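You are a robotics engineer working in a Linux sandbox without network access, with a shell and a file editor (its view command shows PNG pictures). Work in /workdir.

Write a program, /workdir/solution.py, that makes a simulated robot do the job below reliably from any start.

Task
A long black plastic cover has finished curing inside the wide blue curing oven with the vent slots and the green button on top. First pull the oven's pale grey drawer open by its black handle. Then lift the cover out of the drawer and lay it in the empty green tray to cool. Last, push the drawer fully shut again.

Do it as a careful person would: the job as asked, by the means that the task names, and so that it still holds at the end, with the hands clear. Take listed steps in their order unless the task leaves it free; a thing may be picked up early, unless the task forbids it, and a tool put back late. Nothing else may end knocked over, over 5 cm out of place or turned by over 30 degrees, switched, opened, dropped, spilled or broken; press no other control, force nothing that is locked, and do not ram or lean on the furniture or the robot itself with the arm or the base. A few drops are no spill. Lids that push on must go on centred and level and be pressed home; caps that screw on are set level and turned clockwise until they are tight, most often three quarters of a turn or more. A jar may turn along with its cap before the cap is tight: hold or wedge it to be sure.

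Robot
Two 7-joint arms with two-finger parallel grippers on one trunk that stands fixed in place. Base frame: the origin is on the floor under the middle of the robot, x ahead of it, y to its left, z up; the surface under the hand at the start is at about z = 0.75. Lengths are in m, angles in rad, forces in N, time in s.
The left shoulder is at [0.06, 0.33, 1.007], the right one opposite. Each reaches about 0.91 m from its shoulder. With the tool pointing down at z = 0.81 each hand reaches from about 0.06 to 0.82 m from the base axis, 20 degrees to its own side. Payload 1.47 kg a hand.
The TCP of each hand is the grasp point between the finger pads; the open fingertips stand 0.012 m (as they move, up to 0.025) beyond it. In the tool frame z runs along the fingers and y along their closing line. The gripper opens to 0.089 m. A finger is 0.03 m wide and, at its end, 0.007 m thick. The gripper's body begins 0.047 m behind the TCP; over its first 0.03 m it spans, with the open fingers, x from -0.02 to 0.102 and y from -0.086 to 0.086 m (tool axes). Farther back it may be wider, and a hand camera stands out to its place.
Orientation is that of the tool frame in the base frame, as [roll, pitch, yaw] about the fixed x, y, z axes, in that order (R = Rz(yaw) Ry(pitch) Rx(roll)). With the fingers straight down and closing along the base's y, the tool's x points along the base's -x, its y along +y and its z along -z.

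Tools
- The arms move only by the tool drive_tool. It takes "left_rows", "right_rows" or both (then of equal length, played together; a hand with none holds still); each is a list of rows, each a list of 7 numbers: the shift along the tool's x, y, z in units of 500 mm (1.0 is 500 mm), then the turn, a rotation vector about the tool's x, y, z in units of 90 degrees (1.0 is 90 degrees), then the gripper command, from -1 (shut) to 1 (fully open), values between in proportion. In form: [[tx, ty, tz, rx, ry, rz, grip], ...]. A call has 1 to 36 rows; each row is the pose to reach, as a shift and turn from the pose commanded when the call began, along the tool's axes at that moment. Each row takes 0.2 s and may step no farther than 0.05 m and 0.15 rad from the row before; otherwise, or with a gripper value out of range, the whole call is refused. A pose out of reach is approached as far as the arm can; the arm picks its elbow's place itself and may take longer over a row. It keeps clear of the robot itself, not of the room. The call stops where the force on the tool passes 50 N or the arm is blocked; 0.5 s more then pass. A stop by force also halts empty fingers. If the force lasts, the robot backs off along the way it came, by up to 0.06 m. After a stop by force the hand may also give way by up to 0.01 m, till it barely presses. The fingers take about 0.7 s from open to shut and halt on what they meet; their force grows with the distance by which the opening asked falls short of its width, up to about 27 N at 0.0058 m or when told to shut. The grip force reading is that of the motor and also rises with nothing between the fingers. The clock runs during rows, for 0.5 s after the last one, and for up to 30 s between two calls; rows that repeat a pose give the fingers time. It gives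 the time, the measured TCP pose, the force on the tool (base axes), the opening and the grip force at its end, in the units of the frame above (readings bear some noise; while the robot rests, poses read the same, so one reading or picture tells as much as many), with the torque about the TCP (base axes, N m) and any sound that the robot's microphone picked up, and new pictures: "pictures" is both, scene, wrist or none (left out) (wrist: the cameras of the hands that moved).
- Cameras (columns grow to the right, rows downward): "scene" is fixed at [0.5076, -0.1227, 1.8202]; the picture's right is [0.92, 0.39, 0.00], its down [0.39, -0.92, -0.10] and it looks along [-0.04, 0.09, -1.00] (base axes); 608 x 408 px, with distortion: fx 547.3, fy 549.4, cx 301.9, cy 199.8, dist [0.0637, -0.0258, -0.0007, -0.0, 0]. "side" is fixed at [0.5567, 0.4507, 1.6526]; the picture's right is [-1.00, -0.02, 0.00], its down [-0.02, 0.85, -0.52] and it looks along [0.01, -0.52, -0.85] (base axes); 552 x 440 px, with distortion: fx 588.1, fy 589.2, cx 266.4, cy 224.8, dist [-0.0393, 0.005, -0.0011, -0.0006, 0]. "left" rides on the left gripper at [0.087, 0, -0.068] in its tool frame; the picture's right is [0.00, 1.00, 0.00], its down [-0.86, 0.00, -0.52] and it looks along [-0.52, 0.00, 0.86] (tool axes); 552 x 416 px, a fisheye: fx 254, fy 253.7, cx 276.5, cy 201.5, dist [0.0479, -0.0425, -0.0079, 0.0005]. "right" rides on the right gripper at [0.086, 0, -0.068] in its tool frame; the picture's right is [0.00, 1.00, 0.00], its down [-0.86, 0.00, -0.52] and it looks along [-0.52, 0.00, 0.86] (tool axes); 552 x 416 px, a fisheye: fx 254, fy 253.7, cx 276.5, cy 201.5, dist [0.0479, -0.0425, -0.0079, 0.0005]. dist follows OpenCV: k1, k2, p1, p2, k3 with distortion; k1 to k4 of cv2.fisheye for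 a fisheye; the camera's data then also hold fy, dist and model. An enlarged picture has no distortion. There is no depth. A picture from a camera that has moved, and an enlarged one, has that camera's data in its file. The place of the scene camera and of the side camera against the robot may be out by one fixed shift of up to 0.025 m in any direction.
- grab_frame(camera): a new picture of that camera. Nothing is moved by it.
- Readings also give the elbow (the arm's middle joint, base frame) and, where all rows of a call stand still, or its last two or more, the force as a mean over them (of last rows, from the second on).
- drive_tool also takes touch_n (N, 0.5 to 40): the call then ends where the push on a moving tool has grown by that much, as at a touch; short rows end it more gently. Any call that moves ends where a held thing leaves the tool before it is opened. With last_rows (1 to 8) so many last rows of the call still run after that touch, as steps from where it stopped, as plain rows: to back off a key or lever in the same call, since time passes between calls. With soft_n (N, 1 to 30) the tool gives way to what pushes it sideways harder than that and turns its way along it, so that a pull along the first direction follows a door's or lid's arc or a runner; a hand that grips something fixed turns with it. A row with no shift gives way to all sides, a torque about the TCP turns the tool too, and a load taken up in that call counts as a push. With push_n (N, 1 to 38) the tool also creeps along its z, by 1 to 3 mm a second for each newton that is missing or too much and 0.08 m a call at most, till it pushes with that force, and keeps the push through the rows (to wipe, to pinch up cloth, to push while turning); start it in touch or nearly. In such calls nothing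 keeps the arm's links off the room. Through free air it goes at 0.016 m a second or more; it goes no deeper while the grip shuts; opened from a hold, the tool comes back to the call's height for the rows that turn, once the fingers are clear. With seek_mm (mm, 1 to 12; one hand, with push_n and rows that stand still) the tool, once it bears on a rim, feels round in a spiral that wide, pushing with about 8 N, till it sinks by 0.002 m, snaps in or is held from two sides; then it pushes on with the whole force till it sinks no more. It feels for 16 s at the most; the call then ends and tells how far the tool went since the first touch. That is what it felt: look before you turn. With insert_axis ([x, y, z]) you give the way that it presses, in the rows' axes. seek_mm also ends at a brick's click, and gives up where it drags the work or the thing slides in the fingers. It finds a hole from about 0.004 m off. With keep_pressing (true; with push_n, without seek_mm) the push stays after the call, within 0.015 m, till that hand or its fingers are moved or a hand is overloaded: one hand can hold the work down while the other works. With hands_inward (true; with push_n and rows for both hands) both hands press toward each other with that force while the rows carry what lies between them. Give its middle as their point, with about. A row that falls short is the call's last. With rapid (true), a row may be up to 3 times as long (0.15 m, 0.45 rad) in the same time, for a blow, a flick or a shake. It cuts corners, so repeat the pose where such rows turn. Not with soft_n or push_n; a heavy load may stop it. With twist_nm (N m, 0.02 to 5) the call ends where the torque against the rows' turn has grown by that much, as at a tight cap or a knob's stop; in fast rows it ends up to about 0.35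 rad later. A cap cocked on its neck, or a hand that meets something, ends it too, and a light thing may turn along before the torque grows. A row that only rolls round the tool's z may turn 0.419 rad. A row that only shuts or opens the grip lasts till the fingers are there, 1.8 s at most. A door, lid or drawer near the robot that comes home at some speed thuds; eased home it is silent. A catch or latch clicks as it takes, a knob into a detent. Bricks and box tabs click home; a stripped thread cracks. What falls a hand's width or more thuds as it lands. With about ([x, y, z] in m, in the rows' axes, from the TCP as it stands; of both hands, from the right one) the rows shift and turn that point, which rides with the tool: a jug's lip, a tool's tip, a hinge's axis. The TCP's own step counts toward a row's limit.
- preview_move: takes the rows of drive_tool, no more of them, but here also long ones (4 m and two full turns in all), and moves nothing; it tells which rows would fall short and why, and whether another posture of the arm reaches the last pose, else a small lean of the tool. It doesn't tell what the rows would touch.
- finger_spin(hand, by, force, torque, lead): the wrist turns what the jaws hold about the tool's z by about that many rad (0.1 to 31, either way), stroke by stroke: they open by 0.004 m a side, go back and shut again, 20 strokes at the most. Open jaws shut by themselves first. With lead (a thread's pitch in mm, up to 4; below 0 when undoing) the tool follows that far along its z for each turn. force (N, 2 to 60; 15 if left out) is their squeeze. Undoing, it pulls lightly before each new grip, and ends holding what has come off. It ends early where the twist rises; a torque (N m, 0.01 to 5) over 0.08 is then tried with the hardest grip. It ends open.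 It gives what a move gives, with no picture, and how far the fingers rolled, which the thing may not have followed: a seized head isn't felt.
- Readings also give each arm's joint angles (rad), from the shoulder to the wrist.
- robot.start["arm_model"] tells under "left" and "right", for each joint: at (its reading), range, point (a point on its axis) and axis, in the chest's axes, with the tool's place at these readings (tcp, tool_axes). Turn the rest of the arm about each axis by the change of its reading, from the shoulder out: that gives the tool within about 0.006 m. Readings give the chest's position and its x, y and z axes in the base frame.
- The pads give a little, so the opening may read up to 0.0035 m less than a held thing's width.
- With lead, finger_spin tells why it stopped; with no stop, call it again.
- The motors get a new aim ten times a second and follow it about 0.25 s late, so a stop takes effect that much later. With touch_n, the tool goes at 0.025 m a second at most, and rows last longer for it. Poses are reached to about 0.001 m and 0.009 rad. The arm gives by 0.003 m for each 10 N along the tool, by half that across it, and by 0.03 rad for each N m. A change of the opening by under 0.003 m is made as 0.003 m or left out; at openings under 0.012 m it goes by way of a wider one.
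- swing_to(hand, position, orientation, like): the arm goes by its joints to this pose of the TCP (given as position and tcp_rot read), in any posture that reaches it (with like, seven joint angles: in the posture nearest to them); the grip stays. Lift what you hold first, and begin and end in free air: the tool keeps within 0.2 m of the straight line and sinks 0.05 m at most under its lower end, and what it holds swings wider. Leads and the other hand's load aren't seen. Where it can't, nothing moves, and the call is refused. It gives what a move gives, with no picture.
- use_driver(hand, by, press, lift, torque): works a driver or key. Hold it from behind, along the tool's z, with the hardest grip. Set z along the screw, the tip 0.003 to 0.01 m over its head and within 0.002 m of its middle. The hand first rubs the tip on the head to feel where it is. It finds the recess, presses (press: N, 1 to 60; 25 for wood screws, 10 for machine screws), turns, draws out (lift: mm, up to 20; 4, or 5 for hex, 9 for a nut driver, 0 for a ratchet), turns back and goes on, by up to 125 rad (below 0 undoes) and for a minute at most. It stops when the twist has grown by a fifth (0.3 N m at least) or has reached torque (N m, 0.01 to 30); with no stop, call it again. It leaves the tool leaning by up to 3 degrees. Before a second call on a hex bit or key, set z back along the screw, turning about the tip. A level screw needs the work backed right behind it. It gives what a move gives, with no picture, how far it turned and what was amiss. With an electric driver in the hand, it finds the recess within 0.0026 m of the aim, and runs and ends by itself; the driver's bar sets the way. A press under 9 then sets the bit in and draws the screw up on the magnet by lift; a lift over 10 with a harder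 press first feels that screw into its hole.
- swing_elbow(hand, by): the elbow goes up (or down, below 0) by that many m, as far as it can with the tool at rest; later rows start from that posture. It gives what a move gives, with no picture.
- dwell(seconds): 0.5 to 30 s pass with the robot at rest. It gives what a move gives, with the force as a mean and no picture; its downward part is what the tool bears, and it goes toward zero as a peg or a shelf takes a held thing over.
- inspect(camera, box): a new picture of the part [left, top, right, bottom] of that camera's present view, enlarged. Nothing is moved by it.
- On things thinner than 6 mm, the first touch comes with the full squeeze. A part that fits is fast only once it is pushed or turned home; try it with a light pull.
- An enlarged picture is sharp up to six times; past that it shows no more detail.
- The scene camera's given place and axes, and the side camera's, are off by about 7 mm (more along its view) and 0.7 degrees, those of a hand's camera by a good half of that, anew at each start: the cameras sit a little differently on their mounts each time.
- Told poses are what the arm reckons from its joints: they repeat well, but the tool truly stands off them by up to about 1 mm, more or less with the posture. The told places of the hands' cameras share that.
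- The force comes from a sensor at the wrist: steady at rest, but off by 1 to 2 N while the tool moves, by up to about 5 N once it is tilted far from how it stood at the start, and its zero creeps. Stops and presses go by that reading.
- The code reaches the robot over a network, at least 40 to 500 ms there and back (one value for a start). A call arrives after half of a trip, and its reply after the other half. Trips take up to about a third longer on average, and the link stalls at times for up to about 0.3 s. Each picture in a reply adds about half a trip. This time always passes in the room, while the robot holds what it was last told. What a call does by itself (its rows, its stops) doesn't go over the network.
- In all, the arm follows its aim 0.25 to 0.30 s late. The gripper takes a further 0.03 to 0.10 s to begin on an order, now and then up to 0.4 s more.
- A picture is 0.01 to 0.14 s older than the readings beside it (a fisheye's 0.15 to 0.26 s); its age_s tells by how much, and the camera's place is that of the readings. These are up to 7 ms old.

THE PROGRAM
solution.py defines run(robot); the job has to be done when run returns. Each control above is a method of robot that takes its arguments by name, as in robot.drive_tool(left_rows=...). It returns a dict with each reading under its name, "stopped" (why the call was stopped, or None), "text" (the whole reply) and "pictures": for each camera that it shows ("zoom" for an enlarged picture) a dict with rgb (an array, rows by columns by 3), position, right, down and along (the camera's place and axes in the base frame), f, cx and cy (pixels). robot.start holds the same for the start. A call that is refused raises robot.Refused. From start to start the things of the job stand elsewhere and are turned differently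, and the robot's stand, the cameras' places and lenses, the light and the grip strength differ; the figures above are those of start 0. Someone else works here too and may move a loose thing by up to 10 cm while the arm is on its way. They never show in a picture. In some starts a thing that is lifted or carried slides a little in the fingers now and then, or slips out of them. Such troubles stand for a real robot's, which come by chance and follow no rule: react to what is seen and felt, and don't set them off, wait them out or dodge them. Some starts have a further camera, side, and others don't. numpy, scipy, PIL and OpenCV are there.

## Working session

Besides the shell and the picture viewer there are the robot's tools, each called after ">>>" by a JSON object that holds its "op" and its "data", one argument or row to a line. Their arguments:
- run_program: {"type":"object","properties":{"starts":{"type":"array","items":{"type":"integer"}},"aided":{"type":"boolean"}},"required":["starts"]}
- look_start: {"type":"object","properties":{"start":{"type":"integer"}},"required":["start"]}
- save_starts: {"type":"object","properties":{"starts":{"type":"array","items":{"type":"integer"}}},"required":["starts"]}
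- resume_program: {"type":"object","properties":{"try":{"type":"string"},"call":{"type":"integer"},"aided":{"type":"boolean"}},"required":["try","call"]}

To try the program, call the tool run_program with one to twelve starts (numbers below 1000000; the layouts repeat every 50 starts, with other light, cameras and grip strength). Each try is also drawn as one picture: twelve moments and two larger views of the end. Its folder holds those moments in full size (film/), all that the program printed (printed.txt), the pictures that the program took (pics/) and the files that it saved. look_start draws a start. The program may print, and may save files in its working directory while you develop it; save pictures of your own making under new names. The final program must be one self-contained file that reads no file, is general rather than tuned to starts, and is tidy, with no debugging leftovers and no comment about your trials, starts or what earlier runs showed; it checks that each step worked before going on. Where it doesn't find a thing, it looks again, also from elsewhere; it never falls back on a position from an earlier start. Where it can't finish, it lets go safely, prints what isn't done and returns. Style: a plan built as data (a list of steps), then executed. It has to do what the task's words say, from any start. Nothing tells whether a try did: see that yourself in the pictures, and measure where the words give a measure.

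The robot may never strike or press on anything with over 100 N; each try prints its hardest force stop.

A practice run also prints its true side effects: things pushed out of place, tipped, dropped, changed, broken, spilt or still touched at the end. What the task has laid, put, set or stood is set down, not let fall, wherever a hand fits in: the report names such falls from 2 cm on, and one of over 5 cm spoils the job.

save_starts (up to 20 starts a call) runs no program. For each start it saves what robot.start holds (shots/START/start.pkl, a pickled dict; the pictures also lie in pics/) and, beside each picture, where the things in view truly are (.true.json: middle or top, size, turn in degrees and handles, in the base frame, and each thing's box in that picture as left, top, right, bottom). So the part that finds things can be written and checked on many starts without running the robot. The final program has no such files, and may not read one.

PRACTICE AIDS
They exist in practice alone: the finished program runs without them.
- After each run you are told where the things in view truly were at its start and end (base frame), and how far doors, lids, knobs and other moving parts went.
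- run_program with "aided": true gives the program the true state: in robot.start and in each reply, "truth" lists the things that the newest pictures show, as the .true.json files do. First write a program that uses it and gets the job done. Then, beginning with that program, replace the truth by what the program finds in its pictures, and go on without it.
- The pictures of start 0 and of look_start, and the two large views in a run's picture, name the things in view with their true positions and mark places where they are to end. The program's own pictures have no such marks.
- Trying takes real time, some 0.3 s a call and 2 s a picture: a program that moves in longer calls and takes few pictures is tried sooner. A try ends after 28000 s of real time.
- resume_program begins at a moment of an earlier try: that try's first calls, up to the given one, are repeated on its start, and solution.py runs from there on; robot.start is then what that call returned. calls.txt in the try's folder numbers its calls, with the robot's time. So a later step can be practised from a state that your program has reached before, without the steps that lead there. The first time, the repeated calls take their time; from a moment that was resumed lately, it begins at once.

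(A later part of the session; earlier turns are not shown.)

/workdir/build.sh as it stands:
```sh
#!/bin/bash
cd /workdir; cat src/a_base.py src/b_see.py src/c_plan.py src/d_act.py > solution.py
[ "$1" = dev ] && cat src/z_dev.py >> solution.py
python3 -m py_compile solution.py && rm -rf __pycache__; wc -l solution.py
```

>>> {"op": "run_program", "data": {
  "starts": [212,223,227,231,232,234,237,239],
  "aided": true
}}

```text
start 212: the program ran to its end; ended at 147 s after 64 calls; force stops 0; side effects: none; picture: runs/036_start212/film.png
truly, at the start (base frame, m): curing box drawer middle [0.938, -0.12, 0.784], slid to 0.0 (shut 0.0, open 0.17); green pass tray top [0.42, 0.004, 0.754], turned 0.0 degrees; driver board middle [0.452, -0.286, 0.762], turned -88.0 degrees; lamp head middle [0.63, -0.246, 0.778], turned -82.0 degrees; sponge middle [0.605, -0.141, 0.765]; lamp head middle [0.64, -0.321, 0.778], turned -100.0 degrees; green pass tray middle [0.42, 0.004, 0.765], turned 0.0 degrees; board brush middle [0.61, -0.016, 0.767], turned -90.0 degrees; alcohol pad middle [0.676, -0.046, 0.757], turned -90.0 degrees; white-dot hub bearing middle [0.74, 0.215, 0.775], slid to 0.0 (shut 0.0, open 0.007); white-dot spindle hub middle [0.74, 0.215, 0.761], turned -90.0 degrees; white spacer middle [0.778, 0.162, 0.768], turned -90.0 degrees; yellow-dot hub bearing middle [0.745, 0.275, 0.775], slid to 0.0 (shut 0.0, open 0.007); yellow-dot spindle hub middle [0.745, 0.275, 0.761], turned -90.0 degrees
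truly, at the end (base frame, m): curing box drawer middle [0.938, -0.12, 0.784], slid to -0.0 (shut 0.0, open 0.17); black yoke cover middle [0.416, 0.004, 0.765], turned 90.0 degrees; green pass tray top [0.42, 0.004, 0.754], turned 0.0 degrees; driver board middle [0.452, -0.286, 0.762], turned -88.0 degrees; lamp head middle [0.63, -0.246, 0.778], turned -82.0 degrees; lamp head middle [0.64, -0.321, 0.778], turned -100.0 degrees; sponge middle [0.605, -0.141, 0.765]; green pass tray middle [0.42, 0.004, 0.765], turned 0.0 degrees; board brush middle [0.61, -0.016, 0.767], turned -90.0 degrees; alcohol pad middle [0.676, -0.046, 0.757], turned -90.0 degrees; red-dot hub bearing middle [0.74, 0.335, 0.775], slid to 0.0 (shut 0.0, open 0.007); yellow-dot hub bearing middle [0.745, 0.275, 0.775], slid to 0.0 (shut 0.0, open 0.007)
truly, parts that move: curing box drawer slides from 0 (shut) to 170 (open) mm: 0 at the start, 0 to 170 on the way, -0 at the end; white-dot hub bearing slides from 0 (shut) to 7 (open) mm: 0 at the start, 0 to 0 on the way, 0 at the end; yellow-dot hub bearing slides from 0 (shut) to 7 (open) mm: 0 at the start, 0 to 0 on the way, 0 at the end; motor pinion turns from 0 (shut) to 360 (open) degrees: -0 at the start, -0 to -0 on the way, -0 at the end; curing box start button slides from 0 (shut) to 4 (open) mm: -0 at the start, -0 to -0 on the way, -0 at the end; press ram slides from 0 (shut) to 50 (open) mm: 0 at the start, 0 to 0 on the way, 0 at the end; press lever turns from 0 (shut) to 110 (open) degrees: -0 at the start, -0 to -0 on the way, -0 at the end; red-dot hub bearing slides from 0 (shut) to 7 (open) mm: 0 at the start, 0 to 0 on the way, 0 at the end

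start 223: the program ran to its end; ended at 265 s after 148 calls; force stops 0; side effects: none; picture: runs/036_start223/film.png
truly, at the start (base frame, m): curing box drawer middle [0.938, -0.12, 0.784], slid to 0.0 (shut 0.0, open 0.17); black yoke cover middle [0.947, -0.126, 0.78], turned -92.0 degrees; green pass tray top [0.464, 0.05, 0.754], turned 0.0 degrees; white-dot hub bearing middle [0.74, 0.215, 0.775], slid to 0.0 (shut 0.0, open 0.007); yellow-dot hub bearing middle [0.745, 0.275, 0.775], slid to 0.0 (shut 0.0, open 0.007); white-dot spindle hub middle [0.74, 0.215, 0.761], turned -90.0 degrees; red-dot hub bearing middle [0.74, 0.335, 0.775], slid to 0.0 (shut 0.0, open 0.007); yellow-dot spindle hub middle [0.745, 0.275, 0.761], turned -90.0 degrees; red-dot spindle hub middle [0.74, 0.335, 0.761], turned -90.0 degrees; white spacer middle [0.787, 0.241, 0.768], turned -90.0 degrees; white spacer middle [0.783, 0.302, 0.768], turned -90.0 degrees; white spacer middle [0.778, 0.162, 0.768], turned -90.0 degrees; white spacer middle [0.799, 0.199, 0.768], turned -90.0 degrees; lamp head middle [0.625, 0.445, 0.778], turned -84.0 degrees; press ram middle [0.9, 0.23, 0.915], slid to 0.0 (shut 0.0, open 0.05); white spacer middle [0.808, 0.264, 0.768], turned -90.0 degrees
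truly, at the end (base frame, m): curing box drawer middle [0.938, -0.12, 0.784], slid to -0.0 (shut 0.0, open 0.17); black yoke cover middle [0.463, 0.057, 0.765], turned -90.0 degrees; green pass tray top [0.464, 0.05, 0.754], turned 0.0 degrees; driver board middle [0.496, -0.24, 0.762], turned -88.0 degrees; lamp head middle [0.684, -0.275, 0.778], turned -100.0 degrees; lamp head middle [0.669, -0.2, 0.778], turned -76.0 degrees; sponge middle [0.649, -0.095, 0.765]; yellow-dot hub bearing middle [0.745, 0.275, 0.775], slid to 0.0 (shut 0.0, open 0.007); red-dot spindle hub middle [0.74, 0.335, 0.761], turned -90.0 degrees; yellow-dot spindle hub middle [0.745, 0.275, 0.761], turned -90.0 degrees; white-dot hub bearing middle [0.74, 0.215, 0.775], slid to 0.0 (shut 0.0, open 0.007); green pass tray middle [0.464, 0.05, 0.765], turned 0.0 degrees; white-dot spindle hub middle [0.74, 0.215, 0.761], turned -90.0 degrees
truly, parts that move: curing box drawer slides from 0 (shut) to 170 (open) mm: 0 at the start, 0 to 157.6 on the way, -0 at the end; white-dot hub bearing slides from 0 (shut) to 7 (open) mm: 0 at the start, 0 to 0 on the way, 0 at the end; yellow-dot hub bearing slides from 0 (shut) to 7 (open) mm: 0 at the start, 0 to 0 on the way, 0 at the end; red-dot hub bearing slides from 0 (shut) to 7 (open) mm: 0 at the start, 0 to 0 on the way, 0 at the end; press ram slides from 0 (shut) to 50 (open) mm: 0 at the start, 0 to 0 on the way, 0 at the end; motor pinion turns from 0 (shut) to 360 (open) degrees: -0 at the start, -0 to -0 on the way, -0 at the end; curing box start button slides from 0 (shut) to 4 (open) mm: -0 at the start, -0 to -0 on the way, -0 at the end; press lever turns from 0 (shut) to 110 (open) degrees: -0 at the start, -0 to -0 on the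 way, -0 at the end
set the brush aside: the fingers did not get hold of the brush

start 227: the program ran to its end; ended at 154 s after 61 calls; force stops 0; side effects: none; picture: runs/036_start227/film.png
truly, at the start (base frame, m): curing box drawer middle [0.938, -0.02, 0.784], slid to 0.0 (shut 0.0, open 0.17); green pass tray top [0.443, 0.15, 0.754], turned 0.0 degrees; board brush middle [0.633, 0.13, 0.767], turned -90.0 degrees; green pass tray middle [0.443, 0.15, 0.765], turned 0.0 degrees; driver board middle [0.475, -0.14, 0.762], turned -88.0 degrees; alcohol pad middle [0.699, 0.1, 0.757], turned -90.0 degrees; sponge middle [0.628, 0.005, 0.765]; white-dot hub bearing middle [0.74, 0.315, 0.775], slid to 0.0 (shut 0.0, open 0.007); white-dot spindle hub middle [0.74, 0.315, 0.761], turned -90.0 degrees; white spacer middle [0.778, 0.262, 0.768], turned -90.0 degrees; lamp head middle [0.653, -0.1, 0.778], turned -82.0 degrees; lamp head middle [0.663, -0.175, 0.778], turned -100.0 degrees; yellow-dot hub bearing middle [0.745, 0.375, 0.775], slid to 0.0 (shut 0.0, open 0.007); yellow-dot spindle hub middle [0.745, 0.375, 0.761], turned -90.0 degrees; white spacer middle [0.799, 0.299, 0.768], turned -90.0 degrees; white spacer middle [0.787, 0.341, 0.768], turned -90.0 degrees
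truly, at the end (base frame, m): curing box drawer middle [0.938, -0.02, 0.784], slid to -0.0 (shut 0.0, open 0.17); black yoke cover middle [0.441, 0.15, 0.765], turned -90.0 degrees; green pass tray top [0.443, 0.15, 0.754], turned 0.0 degrees; driver board middle [0.475, -0.14, 0.762], turned -88.0 degrees; lamp head middle [0.663, -0.175, 0.778], turned -100.0 degrees; lamp head middle [0.625, 0.545, 0.778], turned -84.0 degrees; lamp head middle [0.653, -0.1, 0.778], turned -82.0 degrees; lamp head middle [0.62, 0.615, 0.778], turned -84.0 degrees; motor lead middle [0.435, -0.588, 0.764]; white connector middle [0.345, -0.586, 0.753], turned 178.0 degrees; lamp head middle [0.715, 0.535, 0.778], turned -87.0 degrees; red-dot hub bearing middle [0.74, 0.435, 0.775], slid to 0.0 (shut 0.0, open 0.007); lamp head middle [0.71, 0.61, 0.778], turned -101.0 degrees; yellow-dot hub bearing middle [0.745, 0.375, 0.775], slid to 0.0 (shut 0.0, open 0.007); red-dot spindle hub middle [0.74, 0.435, 0.761], turned -90.0 degrees; green pass tray middle [0.443, 0.15, 0.765], turned 0.0 degrees
truly, parts that move: curing box drawer slides from 0 (shut) to 170 (open) mm: 0 at the start, 0 to 155.7 on the way, -0 at the end; white-dot hub bearing slides from 0 (shut) to 7 (open) mm: 0 at the start, 0 to 0 on the way, 0 at the end; yellow-dot hub bearing slides from 0 (shut) to 7 (open) mm: 0 at the start, 0 to 0 on the way, 0 at the end; curing box start button slides from 0 (shut) to 4 (open) mm: -0 at the start, -0 to -0 on the way, -0 at the end; press ram slides from 0 (shut) to 50 (open) mm: 0 at the start, 0 to 0 on the way, 0 at the end; press lever turns from 0 (shut) to 110 (open) degrees: -0 at the start, -0 to -0 on the way, -0 at the end; red-dot hub bearing slides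 from 0 (shut) to 7 (open) mm: 0 at the start, 0 to 0 on the way, 0 at the end

start 231: the program ran to its end; ended at 160 s after 75 calls; force stops 0; side effects: none; picture: runs/036_start231/film.png
truly, at the start (base frame, m): curing box drawer middle [0.838, -0.07, 0.784], slid to 0.0 (shut 0.0, open 0.17); green pass tray top [0.278, 0.1, 0.754], turned 0.0 degrees; lamp head middle [0.498, -0.225, 0.778], turned -100.0 degrees; board brush middle [0.468, 0.08, 0.767], turned -90.0 degrees; lamp head middle [0.488, -0.15, 0.778], turned -82.0 degrees; green pass tray middle [0.278, 0.1, 0.765], turned 0.0 degrees; alcohol pad middle [0.534, 0.05, 0.757], turned -90.0 degrees; white-dot hub bearing middle [0.64, 0.265, 0.775], slid to 0.0 (shut 0.0, open 0.007); sponge middle [0.463, -0.045, 0.765]; white-dot spindle hub middle [0.64, 0.265, 0.761], turned -90.0 degrees; curing box start button middle [0.84, -0.19, 0.88], slid to -0.0 (shut 0.0, open 0.004); yellow-dot hub bearing middle [0.645, 0.325, 0.775], slid to 0.0 (shut 0.0, open 0.007); white spacer middle [0.678, 0.212, 0.768], turned -90.0 degrees; yellow-dot spindle hub middle [0.645, 0.325, 0.761], turned -90.0 degrees; white spacer middle [0.699, 0.249, 0.768], turned -90.0 degrees; white spacer middle [0.687, 0.291, 0.768], turned -90.0 degrees
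truly, at the end (base frame, m): curing box drawer middle [0.838, -0.07, 0.784], slid to -0.0 (shut 0.0, open 0.17); black yoke cover middle [0.275, 0.099, 0.765], turned -89.0 degrees; green pass tray top [0.278, 0.1, 0.754], turned 0.0 degrees; lamp head middle [0.498, -0.225, 0.778], turned -100.0 degrees; lamp head middle [0.488, -0.15, 0.778], turned -82.0 degrees; driver board middle [0.31, -0.19, 0.762], turned -88.0 degrees; sponge middle [0.463, -0.045, 0.765]; lamp head middle [0.525, 0.495, 0.778], turned -84.0 degrees; lamp head middle [0.52, 0.565, 0.778], turned -84.0 degrees; curing box start button middle [0.84, -0.19, 0.88], slid to -0.0 (shut 0.0, open 0.004); green pass tray middle [0.278, 0.1, 0.765], turned 0.0 degrees; motor lead middle [0.335, -0.638, 0.764]
truly, parts that move: curing box drawer slides from 0 (shut) to 170 (open) mm: 0 at the start, 0 to 170 on the way, -0 at the end; white-dot hub bearing slides from 0 (shut) to 7 (open) mm: 0 at the start, 0 to 0 on the way, 0 at the end; curing box start button slides from 0 (shut) to 4 (open) mm: -0 at the start, -0 to -0 on the way, -0 at the end; yellow-dot hub bearing slides from 0 (shut) to 7 (open) mm: 0 at the start, 0 to 0 on the way, 0 at the end; motor pinion turns from 0 (shut) to 360 (open) degrees: -0 at the start, -0 to -0 on the way, -0 at the end; red-dot hub bearing slides from 0 (shut) to 7 (open) mm: 0 at the start, 0 to 0 on the way, 0 at the end; press ram slides from 0 (shut) to 50 (open) mm: 0 at the start, 0 to 0 on the way, 0 at the end; press lever turns from 0 (shut) to 110 (open) degrees: -0 at the start, -0 to -0 on the way, -0 at the end
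lay the cover in the green tray: stopped in row 4 (right hand): the held thing left the tool; the commanded pose is now the measured one

start 232: the program ran to its end; ended at 305 s after 186 calls; force stops 0; side effects: none; picture: runs/036_start232/film.png
truly, at the start (base frame, m): curing box drawer middle [0.838, -0.12, 0.784], slid to 0.0 (shut 0.0, open 0.17); black yoke cover middle [0.889, -0.149, 0.78], turned 65.0 degrees; green pass tray top [0.356, 0.05, 0.754], turned 0.0 degrees; board brush middle [0.546, 0.03, 0.767], turned -90.0 degrees; green pass tray middle [0.356, 0.05, 0.765], turned 0.0 degrees; driver board middle [0.388, -0.24, 0.762], turned -88.0 degrees; alcohol pad middle [0.612, 0.0, 0.757], turned -90.0 degrees; white-dot hub bearing middle [0.64, 0.215, 0.775], slid to 0.0 (shut 0.0, open 0.007); sponge middle [0.541, -0.095, 0.765]; white-dot spindle hub middle [0.64, 0.215, 0.761], turned -90.0 degrees; white spacer middle [0.678, 0.162, 0.768], turned -90.0 degrees; yellow-dot hub bearing middle [0.645, 0.275, 0.775], slid to 0.0 (shut 0.0, open 0.007); lamp head middle [0.566, -0.2, 0.778], turned -82.0 degrees; lamp head middle [0.576, -0.275, 0.778], turned -100.0 degrees; yellow-dot spindle hub middle [0.645, 0.275, 0.761], turned -90.0 degrees; white spacer middle [0.699, 0.199, 0.768], turned -90.0 degrees
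truly, at the end (base frame, m): curing box drawer middle [0.838, -0.12, 0.784], slid to -0.0 (shut 0.0, open 0.17); black yoke cover middle [0.356, 0.048, 0.765], turned 91.0 degrees; green pass tray top [0.356, 0.05, 0.754], turned 0.0 degrees; lamp head middle [0.577, -0.276, 0.778], turned -100.0 degrees; driver board middle [0.388, -0.24, 0.762], turned -88.0 degrees; lamp head middle [0.567, -0.199, 0.778], turned -82.0 degrees; sponge middle [0.541, -0.095, 0.765]; lamp head middle [0.525, 0.445, 0.778], turned -84.0 degrees; lamp head middle [0.52, 0.515, 0.778], turned -84.0 degrees; lamp head middle [0.615, 0.435, 0.778], turned -87.0 degrees; red-dot hub bearing middle [0.64, 0.335, 0.775], slid to 0.0 (shut 0.0, open 0.007); curing box start button middle [0.84, -0.24, 0.88], slid to -0.0 (shut 0.0, open 0.004); lamp head middle [0.61, 0.51, 0.778], turned -101.0 degrees; yellow-dot hub bearing middle [0.645, 0.275, 0.775], slid to 0.0 (shut 0.0, open 0.007); red-dot spindle hub middle [0.64, 0.335, 0.761], turned -90.0 degrees; board brush middle [0.547, 0.03, 0.767], turned -90.0 degrees
truly, parts that move: curing box drawer slides from 0 (shut) to 170 (open) mm: 0 at the start, 0 to 167.6 on the way, -0 at the end; white-dot hub bearing slides from 0 (shut) to 7 (open) mm: 0 at the start, 0 to 0 on the way, 0 at the end; yellow-dot hub bearing slides from 0 (shut) to 7 (open) mm: 0 at the start, 0 to 0 on the way, 0 at the end; motor pinion turns from 0 (shut) to 360 (open) degrees: -0 at the start, -0 to -0 on the way, -0 at the end; motor pinion turns from 0 (shut) to 360 (open) degrees: -0 at the start, -0 to -0 on the way, -0 at the end; red-dot hub bearing slides from 0 (shut) to 7 (open) mm: 0 at the start, 0 to 0 on the way, 0 at the end; curing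 box start button slides from 0 (shut) to 4 (open) mm: -0 at the start, -0 to -0 on the way, -0 at the end; motor pinion turns from 0 (shut) to 360 (open) degrees: -0 at the start, -0 to -0 on the way, -0 at the end

start 234: the program ran to its end; ended at 139 s after 63 calls; force stops 0; side effects: none; picture: runs/036_start234/film.png
truly, at the start (base frame, m): curing box drawer middle [0.938, -0.12, 0.784], slid to 0.0 (shut 0.0, open 0.17); green pass tray top [0.42, 0.091, 0.754], turned 0.0 degrees; green pass tray middle [0.42, 0.091, 0.765], turned 0.0 degrees; driver board middle [0.452, -0.199, 0.762], turned -88.0 degrees; lamp head middle [0.64, -0.234, 0.778], turned -100.0 degrees; board brush middle [0.61, 0.069, 0.767], turned -90.0 degrees; lamp head middle [0.63, -0.159, 0.778], turned -82.0 degrees; sponge middle [0.605, -0.054, 0.765]; alcohol pad middle [0.676, 0.041, 0.757], turned -90.0 degrees; white-dot hub bearing middle [0.74, 0.215, 0.775], slid to 0.0 (shut 0.0, open 0.007); white-dot spindle hub middle [0.74, 0.215, 0.761], turned -90.0 degrees; yellow-dot hub bearing middle [0.745, 0.275, 0.775], slid to 0.0 (shut 0.0, open 0.007); white spacer middle [0.778, 0.162, 0.768], turned -90.0 degrees; yellow-dot spindle hub middle [0.745, 0.275, 0.761], turned -90.0 degrees; red-dot hub bearing middle [0.74, 0.335, 0.775], slid to 0.0 (shut 0.0, open 0.007); lamp head middle [0.625, 0.445, 0.778], turned -84.0 degrees
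truly, at the end (base frame, m): curing box drawer middle [0.938, -0.12, 0.784], slid to -0.0 (shut 0.0, open 0.17); black yoke cover middle [0.419, 0.09, 0.765], turned 90.0 degrees; green pass tray top [0.42, 0.091, 0.754], turned 0.0 degrees; driver board middle [0.452, -0.199, 0.762], turned -88.0 degrees; lamp head middle [0.64, -0.234, 0.778], turned -100.0 degrees; lamp head middle [0.63, -0.159, 0.778], turned -82.0 degrees; lamp head middle [0.625, 0.445, 0.778], turned -84.0 degrees; lamp head middle [0.62, 0.515, 0.778], turned -84.0 degrees; sponge middle [0.605, -0.054, 0.765]; lamp head middle [0.715, 0.435, 0.778], turned -87.0 degrees; motor pinion middle [0.618, 0.625, 0.782], turned to -0.0 degrees (shut 0.0, open 360.0); lamp head middle [0.71, 0.51, 0.778], turned -101.0 degrees; stepper motor middle [0.628, 0.622, 0.765], turned -104.0 degrees; green pass tray middle [0.42, 0.091, 0.765], turned 0.0 degrees; red-dot hub bearing middle [0.74, 0.335, 0.775], slid to 0.0 (shut 0.0, open 0.007)
truly, parts that move: curing box drawer slides from 0 (shut) to 170 (open) mm: 0 at the start, 0 to 170 on the way, -0 at the end; white-dot hub bearing slides from 0 (shut) to 7 (open) mm: 0 at the start, 0 to 0 on the way, 0 at the end; yellow-dot hub bearing slides from 0 (shut) to 7 (open) mm: 0 at the start, 0 to 0 on the way, 0 at the end; red-dot hub bearing slides from 0 (shut) to 7 (open) mm: 0 at the start, 0 to 0 on the way, 0 at the end; motor pinion turns from 0 (shut) to 360 (open) degrees: -0 at the start, -0 to -0 on the way, -0 at the end; curing box start button slides from 0 (shut) to 4 (open) mm: -0 at the start, -0 to -0 on the way, -0 at the end; press ram slides from 0 (shut) to 50 (open) mm: 0 at the start, 0 to 0 on the way, 0 at the end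; press lever turns from 0 (shut) to 110 (open) degrees: -0 at the start, -0 to -0 on the way, -0 at the end

start 237: the program ran to its end; ended at 153 s after 61 calls; force stops 0; side effects: none; picture: runs/036_start237/film.png
truly, at the start (base frame, m): curing box drawer middle [0.938, -0.12, 0.784], slid to 0.0 (shut 0.0, open 0.17); green pass tray top [0.442, 0.05, 0.754], turned 0.0 degrees; white-dot hub bearing middle [0.74, 0.215, 0.775], slid to 0.0 (shut 0.0, open 0.007); yellow-dot hub bearing middle [0.745, 0.275, 0.775], slid to 0.0 (shut 0.0, open 0.007); white-dot spindle hub middle [0.74, 0.215, 0.761], turned -90.0 degrees; yellow-dot spindle hub middle [0.745, 0.275, 0.761], turned -90.0 degrees; red-dot hub bearing middle [0.74, 0.335, 0.775], slid to 0.0 (shut 0.0, open 0.007); board brush middle [0.632, 0.03, 0.767], turned -90.0 degrees; red-dot spindle hub middle [0.74, 0.335, 0.761], turned -90.0 degrees; white spacer middle [0.778, 0.162, 0.768], turned -90.0 degrees; white spacer middle [0.787, 0.241, 0.768], turned -90.0 degrees; white spacer middle [0.799, 0.199, 0.768], turned -90.0 degrees; white spacer middle [0.783, 0.302, 0.768], turned -90.0 degrees; lamp head middle [0.625, 0.445, 0.778], turned -84.0 degrees; green pass tray middle [0.442, 0.05, 0.765], turned 0.0 degrees; white spacer middle [0.808, 0.264, 0.768], turned -90.0 degrees
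truly, at the end (base frame, m): curing box drawer middle [0.938, -0.12, 0.784], slid to -0.0 (shut 0.0, open 0.17); black yoke cover middle [0.44, 0.055, 0.765], turned -90.0 degrees; green pass tray top [0.442, 0.05, 0.754], turned 0.0 degrees; driver board middle [0.474, -0.24, 0.762], turned -88.0 degrees; lamp head middle [0.662, -0.275, 0.778], turned -100.0 degrees; lamp head middle [0.652, -0.2, 0.778], turned -82.0 degrees; lamp head middle [0.625, 0.445, 0.778], turned -84.0 degrees; sponge middle [0.627, -0.095, 0.765]; lamp head middle [0.62, 0.515, 0.778], turned -84.0 degrees; lamp head middle [0.715, 0.435, 0.778], turned -87.0 degrees; red-dot hub bearing middle [0.74, 0.335, 0.775], slid to 0.0 (shut 0.0, open 0.007); lamp head middle [0.71, 0.51, 0.778], turned -101.0 degrees; motor pinion middle [0.618, 0.625, 0.782], turned to -0.0 degrees (shut 0.0, open 360.0); yellow-dot hub bearing middle [0.745, 0.275, 0.775], slid to 0.0 (shut 0.0, open 0.007); red-dot spindle hub middle [0.74, 0.335, 0.761], turned -90.0 degrees; green pass tray middle [0.442, 0.05, 0.765], turned 0.0 degrees
truly, parts that move: curing box drawer slides from 0 (shut) to 170 (open) mm: 0 at the start, 0 to 157.5 on the way, -0 at the end; white-dot hub bearing slides from 0 (shut) to 7 (open) mm: 0 at the start, 0 to 0 on the way, 0 at the end; yellow-dot hub bearing slides from 0 (shut) to 7 (open) mm: 0 at the start, 0 to 0 on the way, 0 at the end; red-dot hub bearing slides from 0 (shut) to 7 (open) mm: 0 at the start, 0 to 0 on the way, 0 at the end; motor pinion turns from 0 (shut) to 360 (open) degrees: -0 at the start, -0 to -0 on the way, -0 at the end; curing box start button slides from 0 (shut) to 4 (open) mm: -0 at the start, -0 to -0 on the way, -0 at the end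; press ram slides from 0 (shut) to 50 (open) mm: 0 at the start, 0 to 0 on the way, 0 at the end; press lever turns from 0 (shut) to 110 (open) degrees: -0 at the start, -0 to -0 on the way, -0 at the end

start 239: the program ran to its end; ended at 344 s after 189 calls; force stops 0; side effects: none; picture: runs/036_start239/film.png
truly, at the start (base frame, m): curing box drawer middle [0.888, -0.07, 0.784], slid to 0.0 (shut 0.0, open 0.17); black yoke cover middle [0.923, -0.108, 0.78], turned -104.0 degrees; green pass tray top [0.434, 0.1, 0.754], turned 0.0 degrees; lamp head middle [0.654, -0.225, 0.778], turned -100.0 degrees; driver board middle [0.466, -0.19, 0.762], turned -88.0 degrees; lamp head middle [0.644, -0.15, 0.778], turned -82.0 degrees; green pass tray middle [0.434, 0.1, 0.765], turned 0.0 degrees; board brush middle [0.624, 0.08, 0.767], turned -90.0 degrees; sponge middle [0.619, -0.045, 0.765]; curing box start button middle [0.89, -0.19, 0.88], slid to -0.0 (shut 0.0, open 0.004); white-dot hub bearing middle [0.69, 0.265, 0.775], slid to 0.0 (shut 0.0, open 0.007); white-dot spindle hub middle [0.69, 0.265, 0.761], turned -90.0 degrees; alcohol pad middle [0.69, 0.05, 0.757], turned -90.0 degrees; yellow-dot hub bearing middle [0.695, 0.325, 0.775], slid to 0.0 (shut 0.0, open 0.007); white spacer middle [0.728, 0.212, 0.768], turned -90.0 degrees; yellow-dot spindle hub middle [0.695, 0.325, 0.761], turned -90.0 degrees
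truly, at the end (base frame, m): curing box drawer middle [0.888, -0.07, 0.784], slid to -0.0 (shut 0.0, open 0.17); black yoke cover middle [0.433, 0.101, 0.765], turned -90.0 degrees; green pass tray top [0.434, 0.1, 0.754], turned 0.0 degrees; driver board middle [0.466, -0.19, 0.762], turned -88.0 degrees; lamp head middle [0.653, -0.224, 0.778], turned -99.0 degrees; lamp head middle [0.575, 0.495, 0.778], turned -84.0 degrees; lamp head middle [0.643, -0.151, 0.778], turned -82.0 degrees; lamp head middle [0.57, 0.565, 0.778], turned -84.0 degrees; lamp head middle [0.665, 0.485, 0.778], turned -87.0 degrees; red-dot hub bearing middle [0.69, 0.385, 0.775], slid to 0.0 (shut 0.0, open 0.007); sponge middle [0.619, -0.045, 0.765]; yellow-dot hub bearing middle [0.695, 0.325, 0.775], slid to 0.0 (shut 0.0, open 0.007); red-dot spindle hub middle [0.69, 0.385, 0.761], turned -90.0 degrees; lamp head middle [0.66, 0.56, 0.778], turned -101.0 degrees; yellow-dot spindle hub middle [0.695, 0.325, 0.761], turned -90.0 degrees; white-dot hub bearing middle [0.69, 0.265, 0.775], slid to 0.0 (shut 0.0, open 0.007)
truly, parts that move: curing box drawer slides from 0 (shut) to 170 (open) mm: 0 at the start, 0 to 157 on the way, -0 at the end; curing box start button slides from 0 (shut) to 4 (open) mm: -0 at the start, -0 to -0 on the way, -0 at the end; white-dot hub bearing slides from 0 (shut) to 7 (open) mm: 0 at the start, 0 to 0 on the way, 0 at the end; yellow-dot hub bearing slides from 0 (shut) to 7 (open) mm: 0 at the start, 0 to 0 on the way, 0 at the end; motor pinion turns from 0 (shut) to 360 (open) degrees: -0 at the start, -0 to -0 on the way, -0 at the end; press ram slides from 0 (shut) to 50 (open) mm: 0 at the start, 0 to 0 on the way, 0 at the end; red-dot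 hub bearing slides from 0 (shut) to 7 (open) mm: 0 at the start, 0 to 0 on the way, 0 at the end
```

```bash
cd /workdir && ./build.sh && wc -l solution.py && diff solution.py dev/final_v2.py && echo same && python -c "import ast;ast.parse(open('solution.py').read())" && grep -n "open(\|truth\|savez\|imwrite" solution.py | head
```

```text
1224 solution.py
1224 solution.py
same
```

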